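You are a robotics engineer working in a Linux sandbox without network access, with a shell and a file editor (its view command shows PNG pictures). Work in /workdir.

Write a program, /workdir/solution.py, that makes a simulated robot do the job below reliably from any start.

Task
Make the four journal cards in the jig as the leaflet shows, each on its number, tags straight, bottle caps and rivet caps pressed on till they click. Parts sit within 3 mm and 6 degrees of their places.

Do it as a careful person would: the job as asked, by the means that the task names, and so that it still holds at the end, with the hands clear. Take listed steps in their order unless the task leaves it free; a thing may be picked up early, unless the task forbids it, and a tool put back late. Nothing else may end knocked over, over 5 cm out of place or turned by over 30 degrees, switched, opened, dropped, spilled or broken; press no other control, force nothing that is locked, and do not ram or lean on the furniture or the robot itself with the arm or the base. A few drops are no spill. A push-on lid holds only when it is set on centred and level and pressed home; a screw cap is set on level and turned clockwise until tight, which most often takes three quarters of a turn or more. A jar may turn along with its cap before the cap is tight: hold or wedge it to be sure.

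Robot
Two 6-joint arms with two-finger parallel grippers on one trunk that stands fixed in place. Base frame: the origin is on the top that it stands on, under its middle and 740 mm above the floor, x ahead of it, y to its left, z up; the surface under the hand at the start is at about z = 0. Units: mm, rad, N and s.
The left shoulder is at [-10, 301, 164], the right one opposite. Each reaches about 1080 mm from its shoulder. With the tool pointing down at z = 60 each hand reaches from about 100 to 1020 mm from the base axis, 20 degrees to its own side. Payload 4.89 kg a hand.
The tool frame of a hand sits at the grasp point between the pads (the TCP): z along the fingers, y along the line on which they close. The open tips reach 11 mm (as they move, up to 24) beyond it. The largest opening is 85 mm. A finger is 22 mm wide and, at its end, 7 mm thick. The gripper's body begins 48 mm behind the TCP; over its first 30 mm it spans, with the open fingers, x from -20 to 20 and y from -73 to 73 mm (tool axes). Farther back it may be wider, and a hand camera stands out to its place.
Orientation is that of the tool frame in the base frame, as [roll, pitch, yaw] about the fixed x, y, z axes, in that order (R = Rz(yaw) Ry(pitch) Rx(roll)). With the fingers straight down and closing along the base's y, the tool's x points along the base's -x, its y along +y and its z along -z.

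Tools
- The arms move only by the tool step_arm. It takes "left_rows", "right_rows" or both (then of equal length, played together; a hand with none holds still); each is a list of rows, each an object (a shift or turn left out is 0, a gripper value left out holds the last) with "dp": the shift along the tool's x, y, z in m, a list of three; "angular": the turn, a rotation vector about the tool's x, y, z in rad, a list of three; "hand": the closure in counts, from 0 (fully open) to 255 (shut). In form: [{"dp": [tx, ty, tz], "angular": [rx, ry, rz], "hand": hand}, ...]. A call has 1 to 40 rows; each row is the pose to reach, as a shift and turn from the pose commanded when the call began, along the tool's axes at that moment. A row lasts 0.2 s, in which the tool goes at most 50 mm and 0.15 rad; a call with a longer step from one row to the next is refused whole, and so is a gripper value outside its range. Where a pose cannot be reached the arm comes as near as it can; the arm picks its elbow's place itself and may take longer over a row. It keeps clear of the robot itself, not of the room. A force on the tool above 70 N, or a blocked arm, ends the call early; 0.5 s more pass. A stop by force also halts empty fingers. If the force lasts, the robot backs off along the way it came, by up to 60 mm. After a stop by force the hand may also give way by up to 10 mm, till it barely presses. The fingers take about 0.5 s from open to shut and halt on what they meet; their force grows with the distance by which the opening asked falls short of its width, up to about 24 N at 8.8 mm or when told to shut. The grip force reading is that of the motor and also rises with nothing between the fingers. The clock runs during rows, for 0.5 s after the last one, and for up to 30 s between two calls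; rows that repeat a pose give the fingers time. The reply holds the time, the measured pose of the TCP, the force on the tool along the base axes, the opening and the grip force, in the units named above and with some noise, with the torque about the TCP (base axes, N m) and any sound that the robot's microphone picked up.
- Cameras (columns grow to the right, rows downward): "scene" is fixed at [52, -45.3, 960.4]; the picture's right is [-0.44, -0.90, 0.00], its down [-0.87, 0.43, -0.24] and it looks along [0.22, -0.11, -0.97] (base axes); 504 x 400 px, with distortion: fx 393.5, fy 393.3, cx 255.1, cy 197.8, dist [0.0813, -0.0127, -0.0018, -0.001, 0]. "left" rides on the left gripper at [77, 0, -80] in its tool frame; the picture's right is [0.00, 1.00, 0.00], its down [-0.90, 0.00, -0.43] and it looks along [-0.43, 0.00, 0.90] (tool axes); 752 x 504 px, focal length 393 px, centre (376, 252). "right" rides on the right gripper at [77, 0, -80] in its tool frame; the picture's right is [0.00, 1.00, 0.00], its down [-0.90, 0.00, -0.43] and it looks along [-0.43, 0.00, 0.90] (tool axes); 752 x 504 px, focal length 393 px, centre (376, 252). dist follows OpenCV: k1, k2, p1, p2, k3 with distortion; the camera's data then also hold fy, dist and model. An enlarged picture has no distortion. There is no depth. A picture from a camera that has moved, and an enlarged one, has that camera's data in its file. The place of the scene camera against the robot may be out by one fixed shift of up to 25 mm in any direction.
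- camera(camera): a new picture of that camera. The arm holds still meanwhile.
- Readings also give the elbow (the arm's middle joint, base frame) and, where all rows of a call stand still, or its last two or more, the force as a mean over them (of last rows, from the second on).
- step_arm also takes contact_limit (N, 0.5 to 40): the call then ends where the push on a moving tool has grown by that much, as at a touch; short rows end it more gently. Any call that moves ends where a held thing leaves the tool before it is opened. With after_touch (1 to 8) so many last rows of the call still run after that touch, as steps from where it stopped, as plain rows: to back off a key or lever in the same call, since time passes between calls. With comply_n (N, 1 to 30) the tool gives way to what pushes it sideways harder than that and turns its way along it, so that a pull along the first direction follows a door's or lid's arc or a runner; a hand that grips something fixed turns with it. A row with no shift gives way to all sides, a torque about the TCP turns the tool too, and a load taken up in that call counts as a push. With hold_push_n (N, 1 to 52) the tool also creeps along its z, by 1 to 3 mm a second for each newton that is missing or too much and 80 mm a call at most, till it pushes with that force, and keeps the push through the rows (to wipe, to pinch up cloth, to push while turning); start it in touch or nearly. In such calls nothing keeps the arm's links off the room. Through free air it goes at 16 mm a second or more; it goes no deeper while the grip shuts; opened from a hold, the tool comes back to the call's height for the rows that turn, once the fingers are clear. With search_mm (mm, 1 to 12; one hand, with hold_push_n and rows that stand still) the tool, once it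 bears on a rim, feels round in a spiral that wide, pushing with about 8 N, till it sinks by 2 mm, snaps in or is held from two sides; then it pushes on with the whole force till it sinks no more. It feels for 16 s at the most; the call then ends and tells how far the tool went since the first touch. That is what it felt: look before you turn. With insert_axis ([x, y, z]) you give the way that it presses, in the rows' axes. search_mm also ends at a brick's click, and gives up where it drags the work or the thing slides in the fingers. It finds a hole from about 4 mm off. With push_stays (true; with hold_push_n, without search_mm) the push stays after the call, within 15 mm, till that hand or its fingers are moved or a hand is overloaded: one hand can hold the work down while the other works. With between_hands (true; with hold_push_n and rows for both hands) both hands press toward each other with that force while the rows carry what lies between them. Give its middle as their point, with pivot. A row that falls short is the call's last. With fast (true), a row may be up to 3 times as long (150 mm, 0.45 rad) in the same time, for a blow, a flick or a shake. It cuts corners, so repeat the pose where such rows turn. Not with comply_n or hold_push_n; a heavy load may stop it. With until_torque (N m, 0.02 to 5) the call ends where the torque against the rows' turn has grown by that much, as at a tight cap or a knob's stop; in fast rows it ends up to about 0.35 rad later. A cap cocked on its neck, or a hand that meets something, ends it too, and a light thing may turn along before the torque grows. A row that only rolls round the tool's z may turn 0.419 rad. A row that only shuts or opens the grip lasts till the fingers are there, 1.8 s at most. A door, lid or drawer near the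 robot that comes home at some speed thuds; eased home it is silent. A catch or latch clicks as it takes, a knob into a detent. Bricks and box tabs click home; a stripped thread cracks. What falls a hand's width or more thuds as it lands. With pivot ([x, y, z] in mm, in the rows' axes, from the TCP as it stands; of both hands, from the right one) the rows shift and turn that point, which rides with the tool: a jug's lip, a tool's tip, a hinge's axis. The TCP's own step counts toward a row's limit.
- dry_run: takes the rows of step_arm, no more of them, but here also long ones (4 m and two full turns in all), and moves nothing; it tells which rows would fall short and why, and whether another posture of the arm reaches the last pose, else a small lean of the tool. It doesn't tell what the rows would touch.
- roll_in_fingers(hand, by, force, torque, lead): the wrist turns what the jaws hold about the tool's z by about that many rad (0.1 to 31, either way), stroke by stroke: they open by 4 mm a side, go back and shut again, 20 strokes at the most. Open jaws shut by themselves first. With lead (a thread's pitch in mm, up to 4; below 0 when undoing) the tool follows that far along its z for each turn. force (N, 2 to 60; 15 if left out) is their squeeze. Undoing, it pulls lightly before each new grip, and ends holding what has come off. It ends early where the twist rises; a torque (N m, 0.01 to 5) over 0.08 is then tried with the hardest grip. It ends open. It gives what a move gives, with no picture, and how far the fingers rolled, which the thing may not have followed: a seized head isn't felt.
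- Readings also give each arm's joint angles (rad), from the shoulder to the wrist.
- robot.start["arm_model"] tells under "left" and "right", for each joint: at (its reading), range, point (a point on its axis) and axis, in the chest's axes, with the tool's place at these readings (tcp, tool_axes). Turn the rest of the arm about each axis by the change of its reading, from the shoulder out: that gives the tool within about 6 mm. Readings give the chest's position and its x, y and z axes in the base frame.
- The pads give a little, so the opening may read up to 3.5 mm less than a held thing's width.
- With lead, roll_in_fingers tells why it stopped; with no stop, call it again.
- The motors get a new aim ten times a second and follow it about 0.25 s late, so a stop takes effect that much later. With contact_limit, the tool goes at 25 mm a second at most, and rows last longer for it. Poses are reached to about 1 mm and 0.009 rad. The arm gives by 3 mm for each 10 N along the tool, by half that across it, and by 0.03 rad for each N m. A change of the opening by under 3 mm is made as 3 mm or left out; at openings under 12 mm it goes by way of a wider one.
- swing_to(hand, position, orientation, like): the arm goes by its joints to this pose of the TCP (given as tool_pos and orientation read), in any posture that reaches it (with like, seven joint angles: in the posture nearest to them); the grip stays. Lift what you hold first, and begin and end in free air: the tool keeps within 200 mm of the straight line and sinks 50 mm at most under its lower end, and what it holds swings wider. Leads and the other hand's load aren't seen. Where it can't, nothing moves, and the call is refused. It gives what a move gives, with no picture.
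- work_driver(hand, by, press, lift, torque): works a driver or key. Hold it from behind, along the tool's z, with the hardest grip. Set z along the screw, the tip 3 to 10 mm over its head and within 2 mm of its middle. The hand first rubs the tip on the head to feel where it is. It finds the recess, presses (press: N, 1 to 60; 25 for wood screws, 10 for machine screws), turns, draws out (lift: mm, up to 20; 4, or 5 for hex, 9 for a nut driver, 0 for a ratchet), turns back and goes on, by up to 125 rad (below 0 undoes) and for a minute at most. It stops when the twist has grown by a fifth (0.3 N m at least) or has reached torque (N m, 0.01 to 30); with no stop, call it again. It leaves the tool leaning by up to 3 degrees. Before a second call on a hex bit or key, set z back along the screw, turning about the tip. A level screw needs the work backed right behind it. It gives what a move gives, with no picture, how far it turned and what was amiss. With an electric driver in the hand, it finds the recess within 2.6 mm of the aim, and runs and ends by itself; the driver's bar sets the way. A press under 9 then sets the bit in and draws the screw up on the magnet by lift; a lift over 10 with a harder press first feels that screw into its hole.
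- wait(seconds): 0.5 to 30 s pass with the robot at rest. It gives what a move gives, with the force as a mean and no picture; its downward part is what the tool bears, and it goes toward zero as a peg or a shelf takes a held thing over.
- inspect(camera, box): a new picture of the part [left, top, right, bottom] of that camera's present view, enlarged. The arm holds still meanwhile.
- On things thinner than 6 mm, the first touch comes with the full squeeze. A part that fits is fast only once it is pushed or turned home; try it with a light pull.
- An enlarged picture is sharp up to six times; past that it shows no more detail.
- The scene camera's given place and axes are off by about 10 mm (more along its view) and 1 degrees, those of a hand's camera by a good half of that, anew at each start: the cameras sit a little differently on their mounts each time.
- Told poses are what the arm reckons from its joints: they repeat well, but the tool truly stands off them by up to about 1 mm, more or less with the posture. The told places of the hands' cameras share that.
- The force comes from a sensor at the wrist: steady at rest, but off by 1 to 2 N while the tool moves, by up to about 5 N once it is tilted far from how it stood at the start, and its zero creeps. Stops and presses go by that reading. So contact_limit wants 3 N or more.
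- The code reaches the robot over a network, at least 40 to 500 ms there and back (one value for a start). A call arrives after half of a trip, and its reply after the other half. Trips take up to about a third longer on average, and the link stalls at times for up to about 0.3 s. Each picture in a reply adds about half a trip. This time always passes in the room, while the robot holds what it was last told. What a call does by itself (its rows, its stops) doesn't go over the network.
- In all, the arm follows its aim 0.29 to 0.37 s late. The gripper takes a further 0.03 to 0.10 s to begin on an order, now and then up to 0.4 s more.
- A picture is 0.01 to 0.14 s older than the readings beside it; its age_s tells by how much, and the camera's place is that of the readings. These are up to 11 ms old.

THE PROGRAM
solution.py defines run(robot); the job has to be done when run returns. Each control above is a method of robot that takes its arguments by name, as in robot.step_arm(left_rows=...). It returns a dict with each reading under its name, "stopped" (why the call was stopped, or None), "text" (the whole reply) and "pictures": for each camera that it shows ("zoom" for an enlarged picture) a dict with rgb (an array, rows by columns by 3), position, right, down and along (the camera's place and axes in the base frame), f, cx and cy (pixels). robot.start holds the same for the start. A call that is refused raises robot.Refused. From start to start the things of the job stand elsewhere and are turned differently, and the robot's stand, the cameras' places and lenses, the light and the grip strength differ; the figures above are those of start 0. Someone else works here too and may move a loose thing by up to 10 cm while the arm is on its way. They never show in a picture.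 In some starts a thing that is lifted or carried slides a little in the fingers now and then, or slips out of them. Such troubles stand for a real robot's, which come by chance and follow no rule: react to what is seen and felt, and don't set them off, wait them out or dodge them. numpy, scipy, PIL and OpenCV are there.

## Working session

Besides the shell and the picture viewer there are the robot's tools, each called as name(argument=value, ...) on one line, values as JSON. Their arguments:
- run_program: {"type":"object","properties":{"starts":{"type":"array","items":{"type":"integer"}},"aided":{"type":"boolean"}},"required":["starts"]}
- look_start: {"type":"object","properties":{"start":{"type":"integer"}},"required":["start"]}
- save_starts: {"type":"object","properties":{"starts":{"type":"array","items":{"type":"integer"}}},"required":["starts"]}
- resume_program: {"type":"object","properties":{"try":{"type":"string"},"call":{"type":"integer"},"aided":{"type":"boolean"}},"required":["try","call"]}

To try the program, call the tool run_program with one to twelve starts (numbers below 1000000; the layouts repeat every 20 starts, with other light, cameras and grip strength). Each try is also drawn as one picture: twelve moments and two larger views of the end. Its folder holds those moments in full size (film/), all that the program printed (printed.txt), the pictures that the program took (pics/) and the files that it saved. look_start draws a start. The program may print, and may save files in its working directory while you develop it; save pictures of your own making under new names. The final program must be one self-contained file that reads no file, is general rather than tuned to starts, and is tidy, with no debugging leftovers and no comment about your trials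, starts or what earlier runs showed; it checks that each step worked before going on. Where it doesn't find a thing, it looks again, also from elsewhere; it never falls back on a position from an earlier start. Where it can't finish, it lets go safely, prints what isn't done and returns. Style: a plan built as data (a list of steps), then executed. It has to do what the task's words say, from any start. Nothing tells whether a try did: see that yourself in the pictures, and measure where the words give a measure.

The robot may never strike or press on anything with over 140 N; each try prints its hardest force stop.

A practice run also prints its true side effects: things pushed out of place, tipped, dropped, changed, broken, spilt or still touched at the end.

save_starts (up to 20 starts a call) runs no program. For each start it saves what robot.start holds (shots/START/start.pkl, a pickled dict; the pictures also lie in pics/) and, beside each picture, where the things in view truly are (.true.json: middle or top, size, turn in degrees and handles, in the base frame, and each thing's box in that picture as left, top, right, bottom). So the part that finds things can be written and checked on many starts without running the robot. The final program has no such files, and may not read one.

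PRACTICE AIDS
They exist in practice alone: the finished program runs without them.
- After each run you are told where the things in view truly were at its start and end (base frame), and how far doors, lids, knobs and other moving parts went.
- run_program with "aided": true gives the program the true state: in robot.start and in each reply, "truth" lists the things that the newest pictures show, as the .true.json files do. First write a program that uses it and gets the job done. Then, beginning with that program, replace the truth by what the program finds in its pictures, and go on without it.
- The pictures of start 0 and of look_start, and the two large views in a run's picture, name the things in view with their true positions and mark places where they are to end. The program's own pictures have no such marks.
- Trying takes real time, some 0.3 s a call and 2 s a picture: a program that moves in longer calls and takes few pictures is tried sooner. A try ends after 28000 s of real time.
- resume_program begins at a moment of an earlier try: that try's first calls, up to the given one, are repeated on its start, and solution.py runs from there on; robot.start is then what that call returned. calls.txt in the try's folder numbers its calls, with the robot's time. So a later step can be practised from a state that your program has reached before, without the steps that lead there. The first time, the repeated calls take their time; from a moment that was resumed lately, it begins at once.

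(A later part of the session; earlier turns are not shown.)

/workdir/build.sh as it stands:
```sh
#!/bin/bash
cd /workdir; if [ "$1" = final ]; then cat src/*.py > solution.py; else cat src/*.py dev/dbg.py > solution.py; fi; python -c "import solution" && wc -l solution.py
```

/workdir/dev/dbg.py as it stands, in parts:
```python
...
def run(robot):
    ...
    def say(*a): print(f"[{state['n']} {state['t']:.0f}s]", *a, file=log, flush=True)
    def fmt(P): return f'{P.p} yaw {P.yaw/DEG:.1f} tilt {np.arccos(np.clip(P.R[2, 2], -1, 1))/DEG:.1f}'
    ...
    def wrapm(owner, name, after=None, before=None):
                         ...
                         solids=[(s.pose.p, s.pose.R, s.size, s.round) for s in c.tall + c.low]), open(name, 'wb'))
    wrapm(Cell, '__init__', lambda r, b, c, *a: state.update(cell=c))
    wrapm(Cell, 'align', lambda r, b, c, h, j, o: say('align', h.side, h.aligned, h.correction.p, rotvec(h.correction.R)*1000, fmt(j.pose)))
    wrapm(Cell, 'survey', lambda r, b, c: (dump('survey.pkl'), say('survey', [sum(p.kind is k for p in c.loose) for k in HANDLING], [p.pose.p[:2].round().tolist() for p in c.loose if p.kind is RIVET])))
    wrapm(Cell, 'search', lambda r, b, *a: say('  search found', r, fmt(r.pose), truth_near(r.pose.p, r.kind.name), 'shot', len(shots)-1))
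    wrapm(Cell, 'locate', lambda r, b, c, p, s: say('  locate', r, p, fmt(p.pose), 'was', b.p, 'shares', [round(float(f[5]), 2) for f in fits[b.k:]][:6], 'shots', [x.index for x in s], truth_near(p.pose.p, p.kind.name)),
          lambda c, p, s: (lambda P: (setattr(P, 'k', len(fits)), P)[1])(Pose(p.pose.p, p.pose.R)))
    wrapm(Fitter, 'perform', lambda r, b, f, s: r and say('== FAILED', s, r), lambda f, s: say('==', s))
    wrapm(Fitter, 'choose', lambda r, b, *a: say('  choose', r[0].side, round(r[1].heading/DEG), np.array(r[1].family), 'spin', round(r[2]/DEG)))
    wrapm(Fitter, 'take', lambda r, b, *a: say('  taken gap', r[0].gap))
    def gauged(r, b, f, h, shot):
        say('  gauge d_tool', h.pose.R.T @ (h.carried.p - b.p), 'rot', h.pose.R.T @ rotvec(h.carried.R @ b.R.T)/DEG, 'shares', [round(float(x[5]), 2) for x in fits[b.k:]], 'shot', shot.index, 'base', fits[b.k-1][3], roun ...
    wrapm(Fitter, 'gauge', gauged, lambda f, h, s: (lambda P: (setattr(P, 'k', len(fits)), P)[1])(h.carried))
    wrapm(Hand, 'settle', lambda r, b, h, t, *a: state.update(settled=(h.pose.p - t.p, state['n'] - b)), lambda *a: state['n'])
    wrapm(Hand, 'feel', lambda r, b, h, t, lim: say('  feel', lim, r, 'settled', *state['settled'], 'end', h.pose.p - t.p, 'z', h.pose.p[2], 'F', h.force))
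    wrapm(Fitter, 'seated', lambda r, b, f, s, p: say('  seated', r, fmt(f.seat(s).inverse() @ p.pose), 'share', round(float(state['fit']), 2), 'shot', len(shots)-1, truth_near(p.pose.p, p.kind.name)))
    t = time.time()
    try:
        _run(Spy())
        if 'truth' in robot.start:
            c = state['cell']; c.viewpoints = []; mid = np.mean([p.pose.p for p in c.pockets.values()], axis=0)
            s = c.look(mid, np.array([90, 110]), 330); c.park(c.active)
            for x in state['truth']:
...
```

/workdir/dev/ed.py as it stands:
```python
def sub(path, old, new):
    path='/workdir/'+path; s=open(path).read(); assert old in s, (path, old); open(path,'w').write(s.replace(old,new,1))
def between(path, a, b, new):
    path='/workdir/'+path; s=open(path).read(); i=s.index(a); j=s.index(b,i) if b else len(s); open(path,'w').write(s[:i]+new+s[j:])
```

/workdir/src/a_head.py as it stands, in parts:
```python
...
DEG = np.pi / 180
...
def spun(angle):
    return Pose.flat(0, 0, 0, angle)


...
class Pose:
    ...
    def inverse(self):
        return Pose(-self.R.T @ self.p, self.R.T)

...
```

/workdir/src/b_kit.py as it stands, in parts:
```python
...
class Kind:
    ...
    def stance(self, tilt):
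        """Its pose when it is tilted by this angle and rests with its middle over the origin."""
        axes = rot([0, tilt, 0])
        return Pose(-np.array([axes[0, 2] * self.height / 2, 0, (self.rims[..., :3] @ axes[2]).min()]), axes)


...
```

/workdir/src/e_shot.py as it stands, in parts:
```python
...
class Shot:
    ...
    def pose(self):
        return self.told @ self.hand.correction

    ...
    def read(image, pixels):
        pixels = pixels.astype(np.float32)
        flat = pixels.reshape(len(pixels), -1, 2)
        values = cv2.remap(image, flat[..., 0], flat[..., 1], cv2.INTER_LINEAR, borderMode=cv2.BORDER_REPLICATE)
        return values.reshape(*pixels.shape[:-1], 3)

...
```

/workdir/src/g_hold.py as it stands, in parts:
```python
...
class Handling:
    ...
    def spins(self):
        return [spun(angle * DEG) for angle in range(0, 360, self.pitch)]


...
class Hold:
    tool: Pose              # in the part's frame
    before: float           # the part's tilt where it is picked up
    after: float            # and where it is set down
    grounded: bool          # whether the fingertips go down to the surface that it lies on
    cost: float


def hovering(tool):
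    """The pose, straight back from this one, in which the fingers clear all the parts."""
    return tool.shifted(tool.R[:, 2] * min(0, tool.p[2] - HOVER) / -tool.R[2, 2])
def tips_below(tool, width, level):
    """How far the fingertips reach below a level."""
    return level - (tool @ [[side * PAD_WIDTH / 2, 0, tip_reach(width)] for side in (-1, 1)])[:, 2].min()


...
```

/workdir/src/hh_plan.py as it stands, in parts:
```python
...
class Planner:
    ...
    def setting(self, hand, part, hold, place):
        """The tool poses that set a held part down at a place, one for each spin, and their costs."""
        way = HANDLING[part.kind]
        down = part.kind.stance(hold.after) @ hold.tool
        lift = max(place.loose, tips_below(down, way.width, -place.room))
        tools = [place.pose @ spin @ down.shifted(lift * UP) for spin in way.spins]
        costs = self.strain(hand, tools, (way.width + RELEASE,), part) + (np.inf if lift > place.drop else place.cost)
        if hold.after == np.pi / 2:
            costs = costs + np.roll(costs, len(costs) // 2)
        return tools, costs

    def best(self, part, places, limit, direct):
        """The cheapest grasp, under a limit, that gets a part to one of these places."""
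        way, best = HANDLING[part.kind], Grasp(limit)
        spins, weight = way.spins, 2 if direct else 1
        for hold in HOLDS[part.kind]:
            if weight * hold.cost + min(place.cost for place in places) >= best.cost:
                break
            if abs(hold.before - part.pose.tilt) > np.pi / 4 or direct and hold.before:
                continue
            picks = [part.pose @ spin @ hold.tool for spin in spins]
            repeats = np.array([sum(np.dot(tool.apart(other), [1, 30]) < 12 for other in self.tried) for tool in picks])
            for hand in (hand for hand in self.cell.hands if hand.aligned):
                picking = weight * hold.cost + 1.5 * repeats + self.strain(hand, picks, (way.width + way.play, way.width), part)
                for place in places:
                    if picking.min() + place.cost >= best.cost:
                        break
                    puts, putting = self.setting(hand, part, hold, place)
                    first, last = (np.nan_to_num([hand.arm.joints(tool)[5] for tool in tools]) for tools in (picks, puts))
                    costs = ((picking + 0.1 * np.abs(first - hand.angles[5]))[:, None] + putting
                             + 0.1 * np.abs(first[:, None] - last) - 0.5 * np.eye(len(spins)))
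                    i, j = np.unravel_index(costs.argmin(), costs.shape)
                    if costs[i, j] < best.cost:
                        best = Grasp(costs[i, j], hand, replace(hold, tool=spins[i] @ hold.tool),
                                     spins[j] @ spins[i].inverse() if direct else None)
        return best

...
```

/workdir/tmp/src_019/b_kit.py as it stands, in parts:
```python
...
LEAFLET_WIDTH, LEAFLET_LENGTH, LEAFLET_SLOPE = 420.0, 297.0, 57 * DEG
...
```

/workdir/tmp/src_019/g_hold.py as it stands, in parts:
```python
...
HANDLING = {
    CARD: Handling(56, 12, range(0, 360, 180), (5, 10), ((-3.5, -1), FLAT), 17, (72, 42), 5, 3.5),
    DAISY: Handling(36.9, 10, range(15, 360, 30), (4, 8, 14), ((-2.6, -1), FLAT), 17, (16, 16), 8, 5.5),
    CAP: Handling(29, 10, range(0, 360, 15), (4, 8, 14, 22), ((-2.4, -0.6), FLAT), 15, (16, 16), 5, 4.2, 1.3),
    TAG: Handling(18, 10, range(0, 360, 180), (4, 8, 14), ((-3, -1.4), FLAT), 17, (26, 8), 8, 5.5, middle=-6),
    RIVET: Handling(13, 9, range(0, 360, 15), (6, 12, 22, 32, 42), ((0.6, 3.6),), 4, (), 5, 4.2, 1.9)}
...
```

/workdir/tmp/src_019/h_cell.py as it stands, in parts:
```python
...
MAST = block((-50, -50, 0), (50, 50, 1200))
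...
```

View /workdir/start0/pics/000_scene.png

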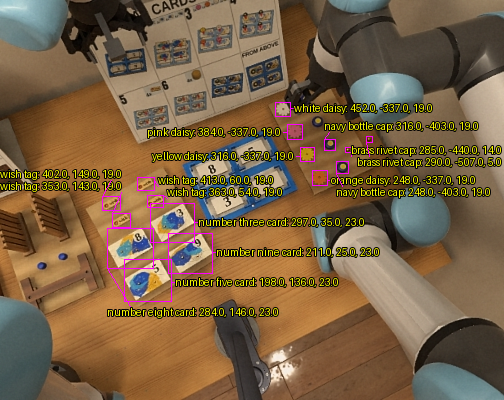

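```bash
cd /workdir && python - <<'E'
exec(open('dev/ed.py').read())
sub('src/g_hold.py', """    cost: float


def hovering""", """    cost: float
    spin: float = 0.0       # of the tool round the part's axis, from the plane in which the part tips


def hovering""")
sub('src/hh_plan.py', "down = part.kind.stance(hold.after) @ hold.tool", "down = part.kind.stance(hold.after) @ spun(-hold.spin) @ hold.tool")
sub('src/hh_plan.py', "replace(hold, tool=spins[i] @ hold.tool),", "replace(hold, tool=spins[i] @ hold.tool, spin=spins[i].yaw),")
E
(python dev/t_plan.py 2,3,4,5,6 > tmp/p1.txt 2>&1 &  python dev/t_plan.py 19,7,8,9,15 > tmp/p2.txt 2>&1; wait); cat tmp/p1.txt tmp/p2.txt
```

```text
2 19.9
   rivet cap on card 5 [ 591. -400.] FAIL 3.6s
   rivet cap on card 3 [ 431. -503.] 29.3 right lean 45 cam down yaw 100 grip 2.3 depth -10.0 RELAY 180>90 4.1s
   rivet cap on card 3 [218.  64.] 9.9 right lean 37 cam down yaw -130 grip 2.6 depth -6.5 RELAY 90>22 2.7s
   rivet cap on card 3 [190. -25.] -1.0 right lean 0 cam down yaw -130 grip 6.5 depth -0.0 direct 0.1s
   rivet cap on card 9 [ 164. -341.] 8.5 left lean 12 cam down yaw 10 grip 2.8 depth 0.0 direct 0.5s
3 9.3
   rivet cap on card 8 [ 113. -262.] 4.6 right lean 37 cam up yaw -120 grip 3.5 depth -0.0 RELAY 0>0 3.6s
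   rivet cap on card 8 [470. 125.] -1.1 right lean 0 cam down yaw -140 grip 6.5 depth -0.0 direct 0.1s
4 12.9
   rivet cap on card 3 [ 527. -442.] 7.0 left lean 30 cam down yaw 170 grip 3.9 depth -0.0 RELAY 0>0 3.8s
   rivet cap on card 3 [470. 124.] -0.9 right lean 0 cam down yaw -140 grip 6.5 depth -0.0 direct 0.1s
   rivet cap on card 9 [ 172. -490.] FAIL 3.5s
5 2.9
6 4.8
   daisy on card 3 [ 174. -343.] 10.4 left lean 12 cam down yaw 19 grip 0.0 depth -4.0 direct 0.1s
   bottle cap on card 3 [ 179. -408.] 9.8 left lean 18 cam down yaw 4 grip 0.0 depth -1.8 direct 0.2s
19 31.1
   rivet cap on card 5 [ 511. -418.] 32.7 left lean 12 cam down yaw 160 grip 6.9 depth -10.0 RELAY 180>180 3.7s
   rivet cap on card 5 [ 470. -225.] 29.8 right lean 45 cam down yaw 90 grip 2.3 depth -10.0 RELAY 180>90 5.0s
   rivet cap on card 5 [ 476. -101.] 10.8 right lean 37 cam up yaw 80 grip 2.6 depth -6.5 RELAY 90>22 2.7s
   rivet cap on card 5 [170. -15.] -1.1 right lean 0 cam down yaw -120 grip 6.5 depth -0.0 direct 0.1s
   rivet cap on card 3 [ 599. -400.] 12.4 left lean 53 cam up yaw 0 grip 3.4 depth -0.0 RELAY 0>0 4.3s
   rivet cap on card 3 [170. -25.] -0.8 right lean 0 cam down yaw -120 grip 6.5 depth -0.0 direct 0.1s
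7 7.4
   rivet cap on card 3 [ 445. -525.] FAIL 3.3s
8 3.5
   card 9 [ 220. -250.] 9.3 left lean 12 cam down yaw 86 grip 0.0 depth -6.0 direct 0.3s
9 3.0
   tag on card 9 [ 425. -164.] 8.0 right lean 12 cam down yaw -94 grip 0.0 depth -4.0 direct 0.3s
15 12.1
   rivet cap on card 8 [ 612. -435.] FAIL 3.1s
   rivet cap on card 3 [ 535. -454.] 10.1 left lean 24 cam down yaw 150 grip 3.9 depth -0.0 direct 0.4s
   rivet cap on card 9 [ 156. -473.] 7.8 left lean 24 cam down yaw 20 grip 2.7 depth 0.0 RELAY 0>0 3.1s
   rivet cap on card 9 [ 470. -225.] -0.8 right lean 0 cam down yaw -170 grip 6.5 depth -0.0 direct 0.1s
```

```bash
cd /workdir && python - <<'E'
exec(open('dev/ed.py').read())
between('dev/dbg.py', "    wrapm(Fitter, 'choose'", "    def gauged", '''    def chosen(g, b, pl, part, seat):
        t = part.pose @ g.hold.tool
        say('  choose', g.hand.side, f"cost {g.cost:.1f} lean {180-t.tilt/DEG:.0f} cam {'up' if t.R[2,0]>0 else 'down'} yaw {t.yaw/DEG:.0f} depth {-tips_below(t, HANDLING[part.kind].width, part.pose.p[2]):.1f}",
            'grounded' * g.hold.grounded, 'direct' if g.goal else f'RELAY {g.hold.before/DEG:.0f}>{g.hold.after/DEG:.0f}', part.pose.p, f'cpu {time.process_time()-b:.1f}')
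    wrapm(Planner, 'choose', chosen, lambda *a: time.process_time())
    wrapm(Planner, 'landing', lambda r, b, pl, h, s: say('  landing', fmt(r @ h.hold.tool.inverse())))
    wrapm(Fitter, 'take', lambda r, b, *a: say('  taken gap', r.hand.gap))
    wrapm(Cell, 'pin_down', lambda r, b, c, t, s: say('  base', t, fmt(t.pose), 'moved', t.pose.p - b.p, 'share', round(float(r), 2), 'shots', [x.index for x in s]), lambda c, t, s: t.pose)
    wrapm(Cell, 'find_back_wall', lambda r, b, c: say('back wall', c.tall[len(MAST)+2].pose.p[0] - c.tall[len(MAST)+2].size[0]/2, 'side', c.tall[len(MAST)].pose @ [-200, 0, 0], 'leaflet', c.tall[len(MAST)+1].pose @ [-LEAFLET_LENGTH/2, 0, 10], 'shot', len(shots)-1))
''')
sub('dev/dbg.py', "'base', fits[b.k-1][3], round(float(fits[b.k-1][5]), 2), ", "")
sub('dev/dbg.py', "lambda r, b, h, t, lim: say('  feel', lim, r, 'settled', *state['settled'], 'end', h.pose.p - t.p,", "lambda r, b, h, t, lim, *a: say('  feel', lim, r, 'settled', *state['settled'], 'end', h.pose.p - t[-1].p,")
E
./build.sh
```

```text
1797 solution.py
```

run_program(starts=[0,2,3,6,10,12,17,19], aided=true)

```text
start 0: the program ran to its end; ended at 857 s after 514 calls; force stops 0; side effects: none; picture: runs/021_start0/film.png
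truly, at the start (base frame, mm): number eight card middle [284.0, 146.0, 23.0], turned -83.0 degrees; yellow daisy middle [316.0, -337.0, 19.0], turned -90.0 degrees; wish tag middle [353.0, 143.0, 19.0], turned -83.0 degrees; number five card middle [198.0, 136.0, 23.0], turned -83.0 degrees; white daisy middle [452.0, -337.0, 19.0], turned -90.0 degrees; wish tag middle [363.0, 54.0, 19.0], turned -83.0 degrees; number three card middle [297.0, 35.0, 23.0], turned -83.0 degrees; orange daisy middle [248.0, -337.0, 19.0], turned -90.0 degrees; wish tag middle [402.0, 149.0, 19.0], turned -83.0 degrees; number nine card middle [211.0, 25.0, 23.0], turned -83.0 degrees; pink daisy middle [384.0, -337.0, 19.0], turned -90.0 degrees; wish tag middle [413.0, 60.0, 19.0], turned -83.0 degrees; navy bottle cap middle [248.0, -403.0, 19.0], turned -90.0 degrees; brass rivet cap middle [285.0, -440.0, 14.0], turned -152.0 degrees; navy bottle cap middle [316.0, -403.0, 19.0], turned -90.0 degrees; brass rivet cap middle [290.0, -507.0, 5.0], turned -166.0 degrees
truly, at the end (base frame, mm): number eight card middle [382.0, -104.0, 26.0], turned -90.0 degrees; yellow daisy middle [381.0, -84.0, 25.0], turned -89.0 degrees; wish tag middle [274.0, -237.0, 25.0], turned -91.0 degrees; number five card middle [382.0, -215.0, 26.0], turned -90.0 degrees; white daisy middle [382.0, -195.0, 25.0], turned -89.0 degrees; wish tag middle [367.0, -238.0, 25.0], turned -91.0 degrees; number three card middle [289.0, -105.0, 26.0], turned -90.0 degrees; orange daisy middle [289.0, -84.0, 25.0], turned -90.0 degrees; wish tag middle [366.0, -127.0, 25.0], turned -94.0 degrees; number nine card middle [290.0, -215.0, 26.0], turned -90.0 degrees; pink daisy middle [289.0, -195.0, 25.0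], turned -89.0 degrees; wish tag middle [275.0, -127.0, 25.0], turned -89.0 degrees; navy bottle cap middle [289.0, -195.0, 30.0], turned -87.0 degrees; brass rivet cap middle [367.0, -226.0, 33.0], turned 117.0 degrees; navy bottle cap middle [289.0, -85.0, 30.0], turned -89.0 degrees; brass rivet cap middle [275.0, -226.0, 33.0], turned 12.0 degrees
All four cards are made.
troubles 2 real 490

start 2: the program ran to its end; ended at 2941 s after 1718 calls; force stops 0; side effects: none; picture: runs/021_start2/film.png
truly, at the start (base frame, mm): number eight card middle [356.0, 151.0, 23.0], turned -91.0 degrees; yellow daisy middle [316.0, -337.0, 19.0], turned -90.0 degrees; wish tag middle [424.0, 139.0, 19.0], turned -91.0 degrees; number five card middle [270.0, 152.0, 23.0], turned -91.0 degrees; white daisy middle [452.0, -337.0, 19.0], turned -90.0 degrees; wish tag middle [423.0, 49.0, 19.0], turned -91.0 degrees; number three card middle [355.0, 39.0, 23.0], turned -91.0 degrees; orange daisy middle [248.0, -337.0, 19.0], turned -90.0 degrees; wish tag middle [474.0, 139.0, 19.0], turned -91.0 degrees; number nine card middle [269.0, 40.0, 23.0], turned -91.0 degrees; pink daisy middle [384.0, -337.0, 19.0], turned -90.0 degrees; wish tag middle [473.0, 49.0, 19.0], turned -91.0 degrees; navy bottle cap middle [248.0, -403.0, 19.0], turned -90.0 degrees; navy bottle cap middle [316.0, -403.0, 19.0], turned -90.0 degrees; brass rivet cap middle [472.0, -248.0, 5.0], turned 79.0 degrees; navy bottle cap middle [384.0, -403.0, 19.0], turned -90.0 degrees
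truly, at the end (base frame, mm): number eight card middle [381.0, -105.0, 26.0], turned -90.0 degrees; yellow daisy middle [382.0, -84.0, 25.0], turned -90.0 degrees; wish tag middle [274.0, -128.0, 25.0], turned -91.0 degrees; number five card middle [381.0, -215.0, 26.0], turned -90.0 degrees; white daisy middle [381.0, -195.0, 25.0], turned -90.0 degrees; wish tag middle [274.0, -237.0, 25.0], turned -90.0 degrees; number three card middle [289.0, -105.0, 26.0], turned -90.0 degrees; orange daisy middle [289.0, -85.0, 25.0], turned -91.0 degrees; wish tag middle [366.0, -127.0, 25.0], turned -92.0 degrees; number nine card middle [289.0, -214.0, 26.0], turned -90.0 degrees; pink daisy middle [288.0, -194.0, 25.0], turned -88.0 degrees; wish tag middle [366.0, -237.0, 25.0], turned -90.0 degrees; navy bottle cap middle [289.0, -194.0, 30.0], turned -90.0 degrees; brass rivet cap middle [274.0, -116.0, 31.0], turned -127.0 degrees; navy bottle cap middle [289.0, -85.0, 30.0], turned -91.0 degrees; brass rivet cap middle [366.0, -116.0, 31.0], turned -10.0 degrees
Not done: rivet cap on card 5 (the rivet cap does not go down into its place).
Not done: rivet cap on card 9 (neither hand can get at the rivet cap).
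troubles 40 real 1633

start 3: the program crashed; ended at 491 s after 281 calls; force stops 0; side effects: none; picture: runs/021_start3/film.png
truly, at the start (base frame, mm): number eight card middle [279.0, 137.0, 23.0], turned -87.0 degrees; yellow daisy middle [316.0, -337.0, 19.0], turned -90.0 degrees; wish tag middle [347.0, 129.0, 19.0], turned -87.0 degrees; number five card middle [193.0, 133.0, 23.0], turned -87.0 degrees; white daisy middle [452.0, -337.0, 19.0], turned -90.0 degrees; wish tag middle [351.0, 39.0, 19.0], turned -87.0 degrees; number three card middle [284.0, 25.0, 23.0], turned -87.0 degrees; orange daisy middle [248.0, -337.0, 19.0], turned -90.0 degrees; wish tag middle [397.0, 131.0, 19.0], turned -87.0 degrees; number nine card middle [198.0, 21.0, 23.0], turned -87.0 degrees; pink daisy middle [384.0, -337.0, 19.0], turned -90.0 degrees; wish tag middle [401.0, 41.0, 19.0], turned -87.0 degrees; navy bottle cap middle [248.0, -403.0, 19.0], turned -90.0 degrees; brass rivet cap middle [493.0, -183.0, 5.0], turned 70.0 degrees; navy bottle cap middle [316.0, -403.0, 19.0], turned -90.0 degrees; brass rivet cap middle [490.0, -282.0, 5.0], turned -145.0 degrees
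truly, at the end (base frame, mm): number eight card middle [381.0, -104.0, 26.0], turned -90.0 degrees; yellow daisy middle [381.0, -83.0, 25.0], turned -91.0 degrees; wish tag middle [347.0, 129.0, 19.0], turned -87.0 degrees; number five card middle [381.0, -214.0, 26.0], turned -90.0 degrees; white daisy middle [381.0, -194.0, 25.0], turned -91.0 degrees; wish tag middle [351.0, 39.0, 19.0], turned -87.0 degrees; number three card middle [290.0, -104.0, 26.0], turned -90.0 degrees; orange daisy middle [289.0, -84.0, 25.0], turned -91.0 degrees; wish tag middle [397.0, 131.0, 19.0], turned -87.0 degrees; number nine card middle [289.0, -214.0, 26.0], turned -90.0 degrees; pink daisy middle [289.0, -194.0, 25.0], turned -91.0 degrees; wish tag middle [401.0, 41.0, 19.0], turned -87.0 degrees; navy bottle cap middle [248.0, -403.0, 19.0], turned -90.0 degrees; brass rivet cap middle [493.0, -183.0, 5.0], turned 70.0 degrees; navy bottle cap middle [316.0, -403.0, 19.0], turned -90.0 degrees; brass rivet cap middle [490.0, -282.0, 5.0], turned -145.0 degrees
Not done: bottle cap on card 8 (the left arm has no free way).
Not done: bottle cap on card 5 (the left arm has no free way).
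Not done: bottle cap on card 3 (the left arm has no free way).
Not done: bottle cap on card 9 (the left arm has no free way).
Not done: tag on card 8 (the left arm has no free way).
Not done: tag on card 5 (the left arm has no free way).
Not done: tag on card 3 (the left arm has no free way).
Not done: tag on card 9 (the left arm has no free way).
Not done: rivet cap on card 8 (the tag under it is missing).
Not done: rivet cap on card 5 (the tag under it is missing).
Not done: rivet cap on card 3 (the tag under it is missing).
Not done: rivet cap on card 9 (the tag under it is missing).
troubles 142 real 292
Traceback (most recent call last):
  File "solution.py", line 1791, in run
    s = c.look(mid, np.array([90, 110]), 330); c.park(c.active)
  File "solution.py", line 1123, in look
    self.travel(hand, pose, OPEN)
    ~~~~~~~~~~~^^^^^^^^^^^^^^^^^^
  File "solution.py", line 1099, in travel
    self.fly(hand, goal, gap)
    ~~~~~~~~^^^^^^^^^^^^^^^^^
  File "solution.py", line 1087, in fly
    raise Trouble(f'the {hand.side} arm has no free way')
<run_path>.Trouble: the left arm has no free way

start 6: the program ran to its end; ended at 1446 s after 824 calls; force stops 0; side effects: none; picture: runs/021_start6/film.png
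truly, at the start (base frame, mm): number eight card middle [222.0, 143.0, 23.0], turned -90.0 degrees; yellow daisy middle [241.0, -340.0, 19.0], turned -86.0 degrees; wish tag middle [290.0, 133.0, 19.0], turned -90.0 degrees; number five card middle [136.0, 143.0, 23.0], turned -90.0 degrees; white daisy middle [377.0, -330.0, 19.0], turned -86.0 degrees; wish tag middle [290.0, 43.0, 19.0], turned -90.0 degrees; number three card middle [223.0, 31.0, 23.0], turned -90.0 degrees; orange daisy middle [173.0, -345.0, 19.0], turned -86.0 degrees; wish tag middle [340.0, 133.0, 19.0], turned -90.0 degrees; number nine card middle [137.0, 31.0, 23.0], turned -90.0 degrees; pink daisy middle [309.0, -335.0, 19.0], turned -86.0 degrees; wish tag middle [340.0, 43.0, 19.0], turned -90.0 degrees; navy bottle cap middle [178.0, -411.0, 19.0], turned -86.0 degrees; brass rivet cap middle [206.0, -250.0, 5.0], turned -172.0 degrees; navy bottle cap middle [246.0, -406.0, 19.0], turned -86.0 degrees; brass rivet cap middle [473.0, -190.0, 5.0], turned -113.0 degrees
truly, at the end (base frame, mm): number eight card middle [381.0, -105.0, 26.0], turned -90.0 degrees; yellow daisy middle [381.0, -85.0, 25.0], turned -89.0 degrees; wish tag middle [367.0, -238.0, 25.0], turned -89.0 degrees; number five card middle [382.0, -215.0, 26.0], turned -90.0 degrees; white daisy middle [382.0, -195.0, 25.0], turned -91.0 degrees; wish tag middle [274.0, -127.0, 25.0], turned -91.0 degrees; number three card middle [289.0, -104.0, 26.0], turned -90.0 degrees; orange daisy middle [290.0, -84.0, 25.0], turned -91.0 degrees; wish tag middle [364.0, -127.0, 25.0], turned -97.0 degrees; number nine card middle [293.0, -214.0, 28.0], turned -89.0 degrees; pink daisy middle [292.0, -194.0, 27.0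], turned -87.0 degrees; wish tag middle [277.0, -237.0, 25.0], turned -91.0 degrees; navy bottle cap middle [289.0, -84.0, 30.0], turned -92.0 degrees; brass rivet cap middle [366.0, -116.0, 33.0], turned 105.0 degrees; navy bottle cap middle [292.0, -194.0, 34.0], turned -92.0 degrees; brass rivet cap middle [367.0, -226.0, 33.0], turned 157.0 degrees
All four cards are made.
troubles 9 real 813

start 10: the program ran to its end; ended at 1071 s after 547 calls; force stops 0; side effects: none; picture: runs/021_start10/film.png
truly, at the start (base frame, mm): number eight card middle [337.0, -139.0, 23.0], turned -91.0 degrees; yellow daisy middle [316.0, -637.0, 19.0], turned -90.0 degrees; wish tag middle [405.0, -152.0, 19.0], turned -91.0 degrees; number five card middle [251.0, -138.0, 23.0], turned -91.0 degrees; white daisy middle [452.0, -637.0, 19.0], turned -90.0 degrees; wish tag middle [403.0, -242.0, 19.0], turned -91.0 degrees; number three card middle [334.0, -251.0, 23.0], turned -91.0 degrees; orange daisy middle [248.0, -637.0, 19.0], turned -90.0 degrees; wish tag middle [455.0, -153.0, 19.0], turned -91.0 degrees; number nine card middle [249.0, -250.0, 23.0], turned -91.0 degrees; pink daisy middle [384.0, -637.0, 19.0], turned -90.0 degrees; wish tag middle [453.0, -243.0, 19.0], turned -91.0 degrees; navy bottle cap middle [248.0, -703.0, 19.0], turned -90.0 degrees; brass rivet cap middle [495.0, -532.0, 5.0], turned 148.0 degrees; navy bottle cap middle [316.0, -703.0, 19.0], turned -90.0 degrees; brass rivet cap middle [423.0, -769.0, 14.0], turned 41.0 degrees
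truly, at the end (base frame, mm): number eight card middle [382.0, -405.0, 26.0], turned -90.0 degrees; yellow daisy middle [381.0, -385.0, 25.0], turned -90.0 degrees; wish tag middle [274.0, -427.0, 25.0], turned -89.0 degrees; number five card middle [382.0, -515.0, 26.0], turned -90.0 degrees; white daisy middle [382.0, -494.0, 25.0], turned -91.0 degrees; wish tag middle [274.0, -538.0, 25.0], turned -92.0 degrees; number three card middle [289.0, -404.0, 26.0], turned -90.0 degrees; orange daisy middle [289.0, -384.0, 25.0], turned -91.0 degrees; wish tag middle [367.0, -428.0, 25.0], turned -90.0 degrees; number nine card middle [290.0, -515.0, 26.0], turned -90.0 degrees; pink daisy middle [290.0, -495.0, 25.0], turned -89.0 degrees; wish tag middle [367.0, -538.0, 25.0], turned -89.0 degrees; navy bottle cap middle [290.0, -495.0, 30.0], turned -89.0 degrees; brass rivet cap middle [367.0, -416.0, 31.0], turned 60.0 degrees; navy bottle cap middle [382.0, -385.0, 30.0], turned -92.0 degrees; brass rivet cap middle [423.0, -769.0, 14.0], turned 41.0 degrees
Not done: rivet cap on card 5 (the right arm has no free way).
Not done: rivet cap on card 3 (the right arm has no free way).
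Not done: rivet cap on card 9 (the right arm has no free way).
troubles 43 real 594

start 12: the program ran to its end; ended at 945 s after 562 calls; force stops 0; side effects: none; picture: runs/021_start12/film.png
truly, at the start (base frame, mm): number eight card middle [371.0, 137.0, 23.0], turned -90.0 degrees; yellow daisy middle [296.0, -358.0, 19.0], turned -87.0 degrees; wish tag middle [439.0, 126.0, 19.0], turned -90.0 degrees; number five card middle [285.0, 137.0, 23.0], turned -90.0 degrees; white daisy middle [432.0, -351.0, 19.0], turned -87.0 degrees; wish tag middle [439.0, 36.0, 19.0], turned -90.0 degrees; number three card middle [371.0, 25.0, 23.0], turned -90.0 degrees; orange daisy middle [228.0, -361.0, 19.0], turned -87.0 degrees; wish tag middle [489.0, 126.0, 19.0], turned -90.0 degrees; number nine card middle [285.0, 25.0, 23.0], turned -90.0 degrees; pink daisy middle [364.0, -354.0, 19.0], turned -87.0 degrees; wish tag middle [489.0, 36.0, 19.0], turned -90.0 degrees; navy bottle cap middle [231.0, -427.0, 19.0], turned -87.0 degrees; navy bottle cap middle [299.0, -424.0, 19.0], turned -87.0 degrees; brass rivet cap middle [593.0, -434.0, 5.0], turned 72.0 degrees; navy bottle cap middle [367.0, -420.0, 19.0], turned -87.0 degrees
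truly, at the end (base frame, mm): number eight card middle [382.0, -104.0, 26.0], turned -90.0 degrees; yellow daisy middle [381.0, -84.0, 25.0], turned -91.0 degrees; wish tag middle [274.0, -127.0, 25.0], turned -93.0 degrees; number five card middle [382.0, -214.0, 26.0], turned -90.0 degrees; white daisy middle [382.0, -194.0, 25.0], turned -92.0 degrees; wish tag middle [274.0, -237.0, 25.0], turned -90.0 degrees; number three card middle [290.0, -104.0, 26.0], turned -90.0 degrees; orange daisy middle [290.0, -84.0, 25.0], turned -90.0 degrees; wish tag middle [367.0, -128.0, 25.0], turned -91.0 degrees; number nine card middle [289.0, -214.0, 26.0], turned -90.0 degrees; pink daisy middle [289.0, -194.0, 25.0], turned -91.0 degrees; wish tag middle [366.0, -238.0, 25.0], turned -90.0 degrees; navy bottle cap middle [289.0, -194.0, 30.0], turned -92.0 degrees; brass rivet cap middle [367.0, -115.0, 31.0], turned -98.0 degrees; navy bottle cap middle [290.0, -84.0, 30.0], turned -90.0 degrees; brass rivet cap middle [367.0, -225.0, 33.0], turned -17.0 degrees
All four cards are made.
troubles 4 real 540

start 17: the program ran to its end; ended at 896 s after 544 calls; force stops 0; side effects: none; picture: runs/021_start17/film.png
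truly, at the start (base frame, mm): number eight card middle [342.0, 156.0, 23.0], turned -91.0 degrees; yellow daisy middle [316.0, -337.0, 19.0], turned -90.0 degrees; wish tag middle [409.0, 144.0, 19.0], turned -91.0 degrees; number five card middle [256.0, 157.0, 23.0], turned -91.0 degrees; white daisy middle [452.0, -337.0, 19.0], turned -90.0 degrees; wish tag middle [408.0, 54.0, 19.0], turned -91.0 degrees; number three card middle [340.0, 44.0, 23.0], turned -91.0 degrees; orange daisy middle [248.0, -337.0, 19.0], turned -90.0 degrees; wish tag middle [459.0, 143.0, 19.0], turned -91.0 degrees; number nine card middle [254.0, 45.0, 23.0], turned -91.0 degrees; pink daisy middle [384.0, -337.0, 19.0], turned -90.0 degrees; wish tag middle [458.0, 53.0, 19.0], turned -91.0 degrees; navy bottle cap middle [248.0, -403.0, 19.0], turned -90.0 degrees; brass rivet cap middle [463.0, -218.0, 5.0], turned 99.0 degrees; navy bottle cap middle [316.0, -403.0, 19.0], turned -90.0 degrees; brass rivet cap middle [191.0, -171.0, 5.0], turned -12.0 degrees
truly, at the end (base frame, mm): number eight card middle [382.0, -105.0, 26.0], turned -90.0 degrees; yellow daisy middle [381.0, -85.0, 25.0], turned -91.0 degrees; wish tag middle [365.0, -237.0, 25.0], turned -90.0 degrees; number five card middle [381.0, -214.0, 26.0], turned -90.0 degrees; white daisy middle [381.0, -194.0, 25.0], turned -91.0 degrees; wish tag middle [275.0, -237.0, 25.0], turned -89.0 degrees; number three card middle [290.0, -104.0, 26.0], turned -90.0 degrees; orange daisy middle [290.0, -84.0, 25.0], turned -91.0 degrees; wish tag middle [367.0, -127.0, 25.0], turned -90.0 degrees; number nine card middle [290.0, -214.0, 26.0], turned -90.0 degrees; pink daisy middle [290.0, -194.0, 25.0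], turned -90.0 degrees; wish tag middle [274.0, -127.0, 25.0], turned -92.0 degrees; navy bottle cap middle [290.0, -194.0, 30.0], turned -94.0 degrees; brass rivet cap middle [366.0, -225.0, 33.0], turned 10.0 degrees; navy bottle cap middle [290.0, -84.0, 30.0], turned -91.0 degrees; brass rivet cap middle [367.0, -116.0, 31.0], turned -105.0 degrees
All four cards are made.
troubles 0 real 500

start 19: the program ran to its end; ended at 3089 s after 1824 calls; force stops 0; side effects: none; picture: runs/021_start19/film.png
truly, at the start (base frame, mm): number eight card middle [338.0, 146.0, 23.0], turned -93.0 degrees; yellow daisy middle [322.0, -346.0, 19.0], turned -91.0 degrees; wish tag middle [406.0, 132.0, 19.0], turned -93.0 degrees; number five card middle [252.0, 150.0, 23.0], turned -93.0 degrees; white daisy middle [458.0, -348.0, 19.0], turned -91.0 degrees; wish tag middle [402.0, 42.0, 19.0], turned -93.0 degrees; number three card middle [333.0, 35.0, 23.0], turned -93.0 degrees; orange daisy middle [254.0, -345.0, 19.0], turned -91.0 degrees; wish tag middle [456.0, 130.0, 19.0], turned -93.0 degrees; number nine card middle [247.0, 38.0, 23.0], turned -93.0 degrees; pink daisy middle [390.0, -347.0, 19.0], turned -91.0 degrees; wish tag middle [452.0, 40.0, 19.0], turned -93.0 degrees; navy bottle cap middle [253.0, -411.0, 19.0], turned -91.0 degrees; brass rivet cap middle [147.0, -124.0, 5.0], turned -132.0 degrees; navy bottle cap middle [321.0, -412.0, 19.0], turned -91.0 degrees; brass rivet cap middle [478.0, -476.0, 14.0], turned -137.0 degrees
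truly, at the end (base frame, mm): number eight card middle [338.0, 146.0, 23.0], turned -93.0 degrees; yellow daisy middle [322.0, -346.0, 19.0], turned -91.0 degrees; wish tag middle [274.0, -238.0, 25.0], turned -92.0 degrees; number five card middle [382.0, -215.0, 26.0], turned -90.0 degrees; white daisy middle [381.0, -195.0, 25.0], turned -90.0 degrees; wish tag middle [402.0, 42.0, 19.0], turned -93.0 degrees; number three card middle [289.0, -104.0, 26.0], turned -90.0 degrees; orange daisy middle [289.0, -85.0, 25.0], turned -90.0 degrees; wish tag middle [367.0, -238.0, 25.0], turned -91.0 degrees; number nine card middle [290.0, -215.0, 26.0], turned -90.0 degrees; pink daisy middle [290.0, -195.0, 25.0], turned -90.0 degrees; wish tag middle [274.0, -127.0, 25.0], turned -92.0 degrees; navy bottle cap middle [253.0, -411.0, 19.0], turned -91.0 degrees; brass rivet cap middle [367.0, -226.0, 31.0], turned 140.0 degrees; navy bottle cap middle [289.0, -84.0, 30.0], turned -91.0 degrees; brass rivet cap middle [275.0, -226.0, 33.0], turned 18.0 degrees
Not done: card 8 (the card 8 is not where it was).
Not done: daisy on card 8 (the card under it is missing).
Not done: bottle cap on card 8 (the daisy under it is missing).
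Not done: tag on card 8 (the card under it is missing).
Not done: rivet cap on card 8 (the tag under it is missing).
troubles 39 real 1725
```

```bash
cd /workdir && cut -c1-260 runs/021_start0/log.txt | grep -n -E "TROUBLE|END|align|wall|survey" ; sed -n '/== rivet cap on card 8/,$p' runs/021_start0/log.txt | cut -c1-250 | grep -v END
```

```text
1:[21 41s] align right True [ 3.99  2.72 -8.88] [-4.63 -3.88 -1.1 ] [ 334.84 -159.58   12.  ] yaw -89.9 tilt 0.0
2:[36 72s] align left True [-0.44 -2.5  -8.88] [0.78 4.39 6.36] [ 334.84 -159.58   12.  ] yaw -89.9 tilt 0.0
3:[38 79s] back wall 726.0396145711711 side [ 399.   -536.58    0.  ] leaflet [ 517.29 -171.83    0.  ] shot 15
4:[58 110s] survey [4, 4, 4, 4, 4] [[285.0, -446.0], [293.0, -506.0], [452.0, -228.0], [186.0, -223.0]]
171:[426 689s] !! TROUBLE Trouble neither hand can get at the rivet cap | gap 85.1 at [ 444.6 -227.9  157.8]
173:[430 699s] !! TROUBLE Trouble neither hand can get at the rivet cap | gap 85.1 at [ 292.3 -473.7  155.2]
209:[514 857s] END number eight card [382.0, -104.0, 26.0] yaw -90.0 tilt 0 [20.0, 31.0]
210:[514 857s] END yellow daisy [381.0, -84.0, 25.0] yaw -89.0 tilt 0 [23.0, 26.0]
211:[514 857s] END wish tag [274.0, -237.0, 25.0] yaw -91.0 tilt 0 [23.0, 26.0]
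212:[514 857s] END number five card [382.0, -215.0, 26.0] yaw -90.0 tilt 0 [20.0, 31.0]
213:[514 857s] END white daisy [382.0, -195.0, 25.0] yaw -89.0 tilt 0 [23.0, 26.0]
214:[514 857s] END wish tag [367.0, -238.0, 25.0] yaw -91.0 tilt 0 [23.0, 26.0]
215:[514 857s] END number three card [289.0, -105.0, 26.0] yaw -90.0 tilt 0 [20.0, 31.0]
216:[514 857s] END orange daisy [289.0, -84.0, 25.0] yaw -90.0 tilt 0 [23.0, 26.0]
217:[514 857s] END wish tag [366.0, -127.0, 25.0] yaw -94.0 tilt 0 [23.0, 26.0]
218:[514 857s] END number nine card [290.0, -215.0, 26.0] yaw -90.0 tilt 0 [20.0, 31.0]
219:[514 857s] END pink daisy [289.0, -195.0, 25.0] yaw -89.0 tilt 0 [23.0, 26.0]
220:[514 857s] END wish tag [275.0, -127.0, 25.0] yaw -89.0 tilt 0 [23.0, 26.0]
221:[514 857s] END navy bottle cap [289.0, -195.0, 30.0] yaw -87.0 tilt 0 [26.0, 34.0]
222:[514 857s] END brass rivet cap [367.0, -226.0, 33.0] yaw 117.0 tilt 0 [28.0, 38.0]
223:[514 857s] END navy bottle cap [289.0, -85.0, 30.0] yaw -89.0 tilt 0 [26.0, 34.0]
224:[514 857s] END brass rivet cap [275.0, -226.0, 33.0] yaw 12.0 tilt 0 [28.0, 38.0]
[395 639s] == rivet cap on card 8
[399 645s]   locate True rivet cap [ 186.46 -223.38    0.  ] yaw -1.1 tilt 0.0 was [ 186.02 -223.23    4.  ] shares [0.94, 0.5, 0.48, 0.58, 0.4, 0.48] shots [106, 107]  TRUE brass rivet cap [286.0, -440.0, 14.0] yaw -152.0 tilt 0
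[399 645s]   choose left cost 1.2 lean 0 cam down yaw 69 depth -0.0 grounded direct [ 186.46 -223.38    0.  ] cpu 0.2
[403 652s]   locate True rivet cap [ 186.06 -223.07    0.  ] yaw 0.2 tilt 0.0 was [ 186.46 -223.38    0.  ] shares [0.92, 0.39, 0.53, 0.59, 0.48, 0.48] shots [108, 109]  TRUE brass rivet cap [286.0, -440.0, 14.0] yaw -152.0 tilt 0
[406 658s]   feel 4 True settled [0.14 0.37 0.11] 2 end [-0.16  0.27  3.81] z 24.1 F [-0.5 -0.3  0. ]
[409 663s]   taken gap 12.8
[413 669s]   base card 8 [ 382.41 -105.05   20.  ] yaw -89.9 tilt 0.0 moved [-0.19  0.25  0.  ] share 0.67 shots [110, 111]
[413 669s]   gauge d_tool [0.84 0.06 0.  ] rot [-0.    0.   -0.09] shares [0.79] shot 111 carried [ 368.89 -116.92   56.8 ] yaw -90.0 tilt 0.0  TRUE brass rivet cap [286.0, -440.0, 14.0] yaw -152.0 tilt 0
[415 674s]   feel 4.5 True settled [ 0.06 -0.35 -0.4 ] 1 end [ 0.06 -0.25  2.4 ] z 51.2 F [-0.8  0.   0.4]
[418 678s]   seated True [-0.48  0.34  1.9 ] yaw -0.0 tilt 0.0 share 0.84 shot 112  TRUE brass rivet cap [286.0, -440.0, 14.0] yaw -152.0 tilt 0
[421 683s]    heard snap
[421 683s]   feel 20 True settled [ 0.17 -0.33 -0.23] 1 end [ 0.07 -0.63 13.07] z 60.1 F [-0.5 -0.4  1.8]
[422 685s] == rivet cap on card 5
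[426 689s]   locate True rivet cap [ 450.76 -228.42   -2.81] yaw -0.1 tilt 0.0 was [ 452.03 -228.      4.  ] shares [0.77, 0.41, 0.55, 0.44, 0.48, 0.5] shots [113, 114]  TRUE brass rivet cap [286.0, -440.0, 14.0] yaw -152.0 tilt 0
[426 689s] !! TROUBLE Trouble neither hand can get at the rivet cap | gap 85.1 at [ 444.6 -227.9  157.8]
[430 699s]   locate True rivet cap [ 290.58 -512.35    2.55] yaw 85.4 tilt 90.0 was [ 292.85 -505.71    4.  ] shares [0.35, 0.49, 0.48, 0.58, 0.31, 0.44] shots [115, 116]  TRUE brass rivet cap [290.0, -507.0, 5.0] yaw -166.0 tilt 0
[430 699s] !! TROUBLE Trouble neither hand can get at the rivet cap | gap 85.1 at [ 292.3 -473.7  155.2]
[434 711s]   locate True rivet cap [ 286.61 -440.57    9.  ] yaw 1.1 tilt 0.0 was [ 285.26 -446.24    4.  ] shares [0.81, 0.5, 0.45, 0.58, 0.5, 0.57] shots [117, 118]  TRUE brass rivet cap [286.0, -440.0, 14.0] yaw -152.0 tilt 0
[434 711s]   choose left cost 0.1 lean 0 cam down yaw 171 depth -0.0 grounded direct [ 286.61 -440.57    9.  ] cpu 0.2
[438 715s]   locate True rivet cap [ 286.44 -440.74    9.  ] yaw 1.5 tilt 0.0 was [ 286.61 -440.57    9.  ] shares [0.93, 0.51, 0.45, 0.48, 0.57, 0.58] shots [119, 120]  TRUE brass rivet cap [286.0, -440.0, 14.0] yaw -152.0 tilt 0
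[440 720s]   feel 4 True settled [-0.14  0.04 -0.19] 1 end [0.16 0.04 3.71] z 33.0 F [-0.3 -0.7  0.8]
[443 725s]   taken gap 12.8
[447 731s]   base card 5 [ 382.64 -215.53   20.  ] yaw -89.8 tilt 0.0 moved [ 0.03 -0.35  0.  ] share 0.78 shots [121, 122]
[447 731s]   gauge d_tool [-0.1   1.19 -0.  ] rot [-0.    0.    0.59] shares [0.88] shot 122 carried [ 369.31 -226.69   57.5 ] yaw -90.5 tilt 0.1  TRUE brass rivet cap [368.0, -226.0, 63.0] yaw 117.0 tilt 0
[449 736s]   feel 4.5 False settled [ 0.14  0.1  -0.1 ] 1 end [ 0.44 -0.1   2.4 ] z 51.1 F [-0.7  0.2  3.7]
[450 738s]    heard snap
[452 740s]   seated True [-0.66  0.12  1.9 ] yaw 0.7 tilt 0.0 share 0.8 shot 123  TRUE brass rivet cap [367.0, -226.0, 33.0] yaw 117.0 tilt 0
[455 746s]   feel 20 True settled [ 0.13 -0.22 -0.13] 1 end [ 0.33 -0.72 14.17] z 61.2 F [-0.6  0.8  1.4]
[456 747s] == rivet cap on card 3
[460 752s]   locate True rivet cap [ 451.08 -228.26   -0.  ] yaw 1.4 tilt 0.0 was [ 450.76 -228.42   -2.81] shares [0.92, 0.55, 0.49, 0.55, 0.51, 0.47] shots [124, 125]  TRUE brass rivet cap [367.0, -226.0, 33.0] yaw 117.0 tilt 0
[460 752s]   choose left cost -0.7 lean 0 cam down yaw -179 depth -0.0 grounded direct [ 451.08 -228.26   -0.  ] cpu 0.1
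[464 760s]   locate True rivet cap [ 450.98 -228.09    0.  ] yaw 3.9 tilt 0.0 was [ 451.08 -228.26   -0.  ] shares [0.78, 0.52, 0.46, 0.48, 0.41, 0.38] shots [126, 127]  TRUE brass rivet cap [367.0, -226.0, 33.0] yaw 117.0 tilt 0
[466 766s]   feel 4 True settled [ 0.32 -0.01 -0.89] 1 end [ 0.12 -0.31  3.61] z 23.9 F [-0.1 -0.4  0.1]
[469 771s]   taken gap 12.8
[473 776s]   base card 3 [ 289.8  -104.19   20.  ] yaw -89.9 tilt 0.0 moved [-0.1   1.12  0.  ] share 0.71 shots [128, 129]
[473 776s]   gauge d_tool [-0.37  0.5  -0.  ] rot [-0.    0.01  4.36] shares [0.74] shot 129 carried [ 275.72 -116.86   58.1 ] yaw -94.0 tilt 0.2  TRUE brass rivet cap [367.0, -226.0, 33.0] yaw 117.0 tilt 0
[475 782s]   feel 4.5 True settled [0.02 0.01 0.6 ] 1 end [ 0.22 -0.79  2.5 ] z 51.2 F [ 0.  -0.4  0.7]
[476 783s]    heard snap
[478 785s]   seated True [0.05 0.1  1.9 ] yaw -1.6 tilt 0.0 share 0.84 shot 130  TRUE brass rivet cap [367.0, -226.0, 33.0] yaw 117.0 tilt 0
[481 790s]   feel 20 True settled [ 0.28  0.11 -0.63] 1 end [ 0.68 -0.59 14.37] z 61.4 F [ 0.1 -0.4  1.4]
[482 792s] == rivet cap on card 9
[486 800s]   locate True rivet cap [ 290.9  -507.62    0.  ] yaw 87.2 tilt 0.0 was [ 290.58 -512.35    2.55] shares [0.39, 0.39, 0.4, 0.32, 0.46, 0.42] shots [131, 132]  TRUE brass rivet cap [290.0, -507.0, 5.0] yaw -166.0 tilt 0
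[486 800s]   choose left cost 8.3 lean 18 cam down yaw 87 depth -0.0 grounded direct [ 290.9  -507.62    0.  ] cpu 0.2
[490 807s]   locate True rivet cap [ 290.49 -507.65    0.  ] yaw 87.8 tilt 0.0 was [ 290.9  -507.62    0.  ] shares [0.87, 0.54, 0.63, 0.59, 0.55, 0.45] shots [133, 134]  TRUE brass rivet cap [290.0, -507.0, 5.0] yaw -166.0 tilt 0
[492 813s]   feel 4 True settled [ 0.25 -0.07 -0.07] 1 end [-0.29 -0.45  3.8 ] z 26.3 F [-0.2 -1.3  0.7]
[495 818s]   taken gap 12.4
[499 826s]   base card 9 [ 290.37 -215.02   20.  ] yaw -90.0 tilt 0.0 moved [-0.05  0.56  0.  ] share 0.9 shots [135, 136]
[499 826s]   gauge d_tool [ 0.83 -1.2  -0.27] rot [-0.71 -2.13 -3.25] shares [0.96, 0.98] shot 136 carried [ 276.38 -237.38   54.49] yaw -86.8 tilt 2.0  TRUE brass rivet cap [275.0, -237.0, 60.0] yaw 16.0 tilt 0
[501 831s]   feel 4.5 True settled [-0.06 -0.22 -0.31] 1 end [-0.16 -0.12  2.59] z 53.6 F [-0.3  0.9  0.2]
[502 832s]    heard snap
[504 834s]   seated True [ 1.15 -0.06  1.9 ] yaw 1.4 tilt 0.0 share 0.95 shot 137  TRUE brass rivet cap [274.0, -226.0, 33.0] yaw 12.0 tilt 0
[507 840s]   feel 20 True settled [ 0.13 -0.38 -0.43] 1 end [ 0.33 -0.58 14.17] z 61.2 F [-0.5  0.4  2. ]
```

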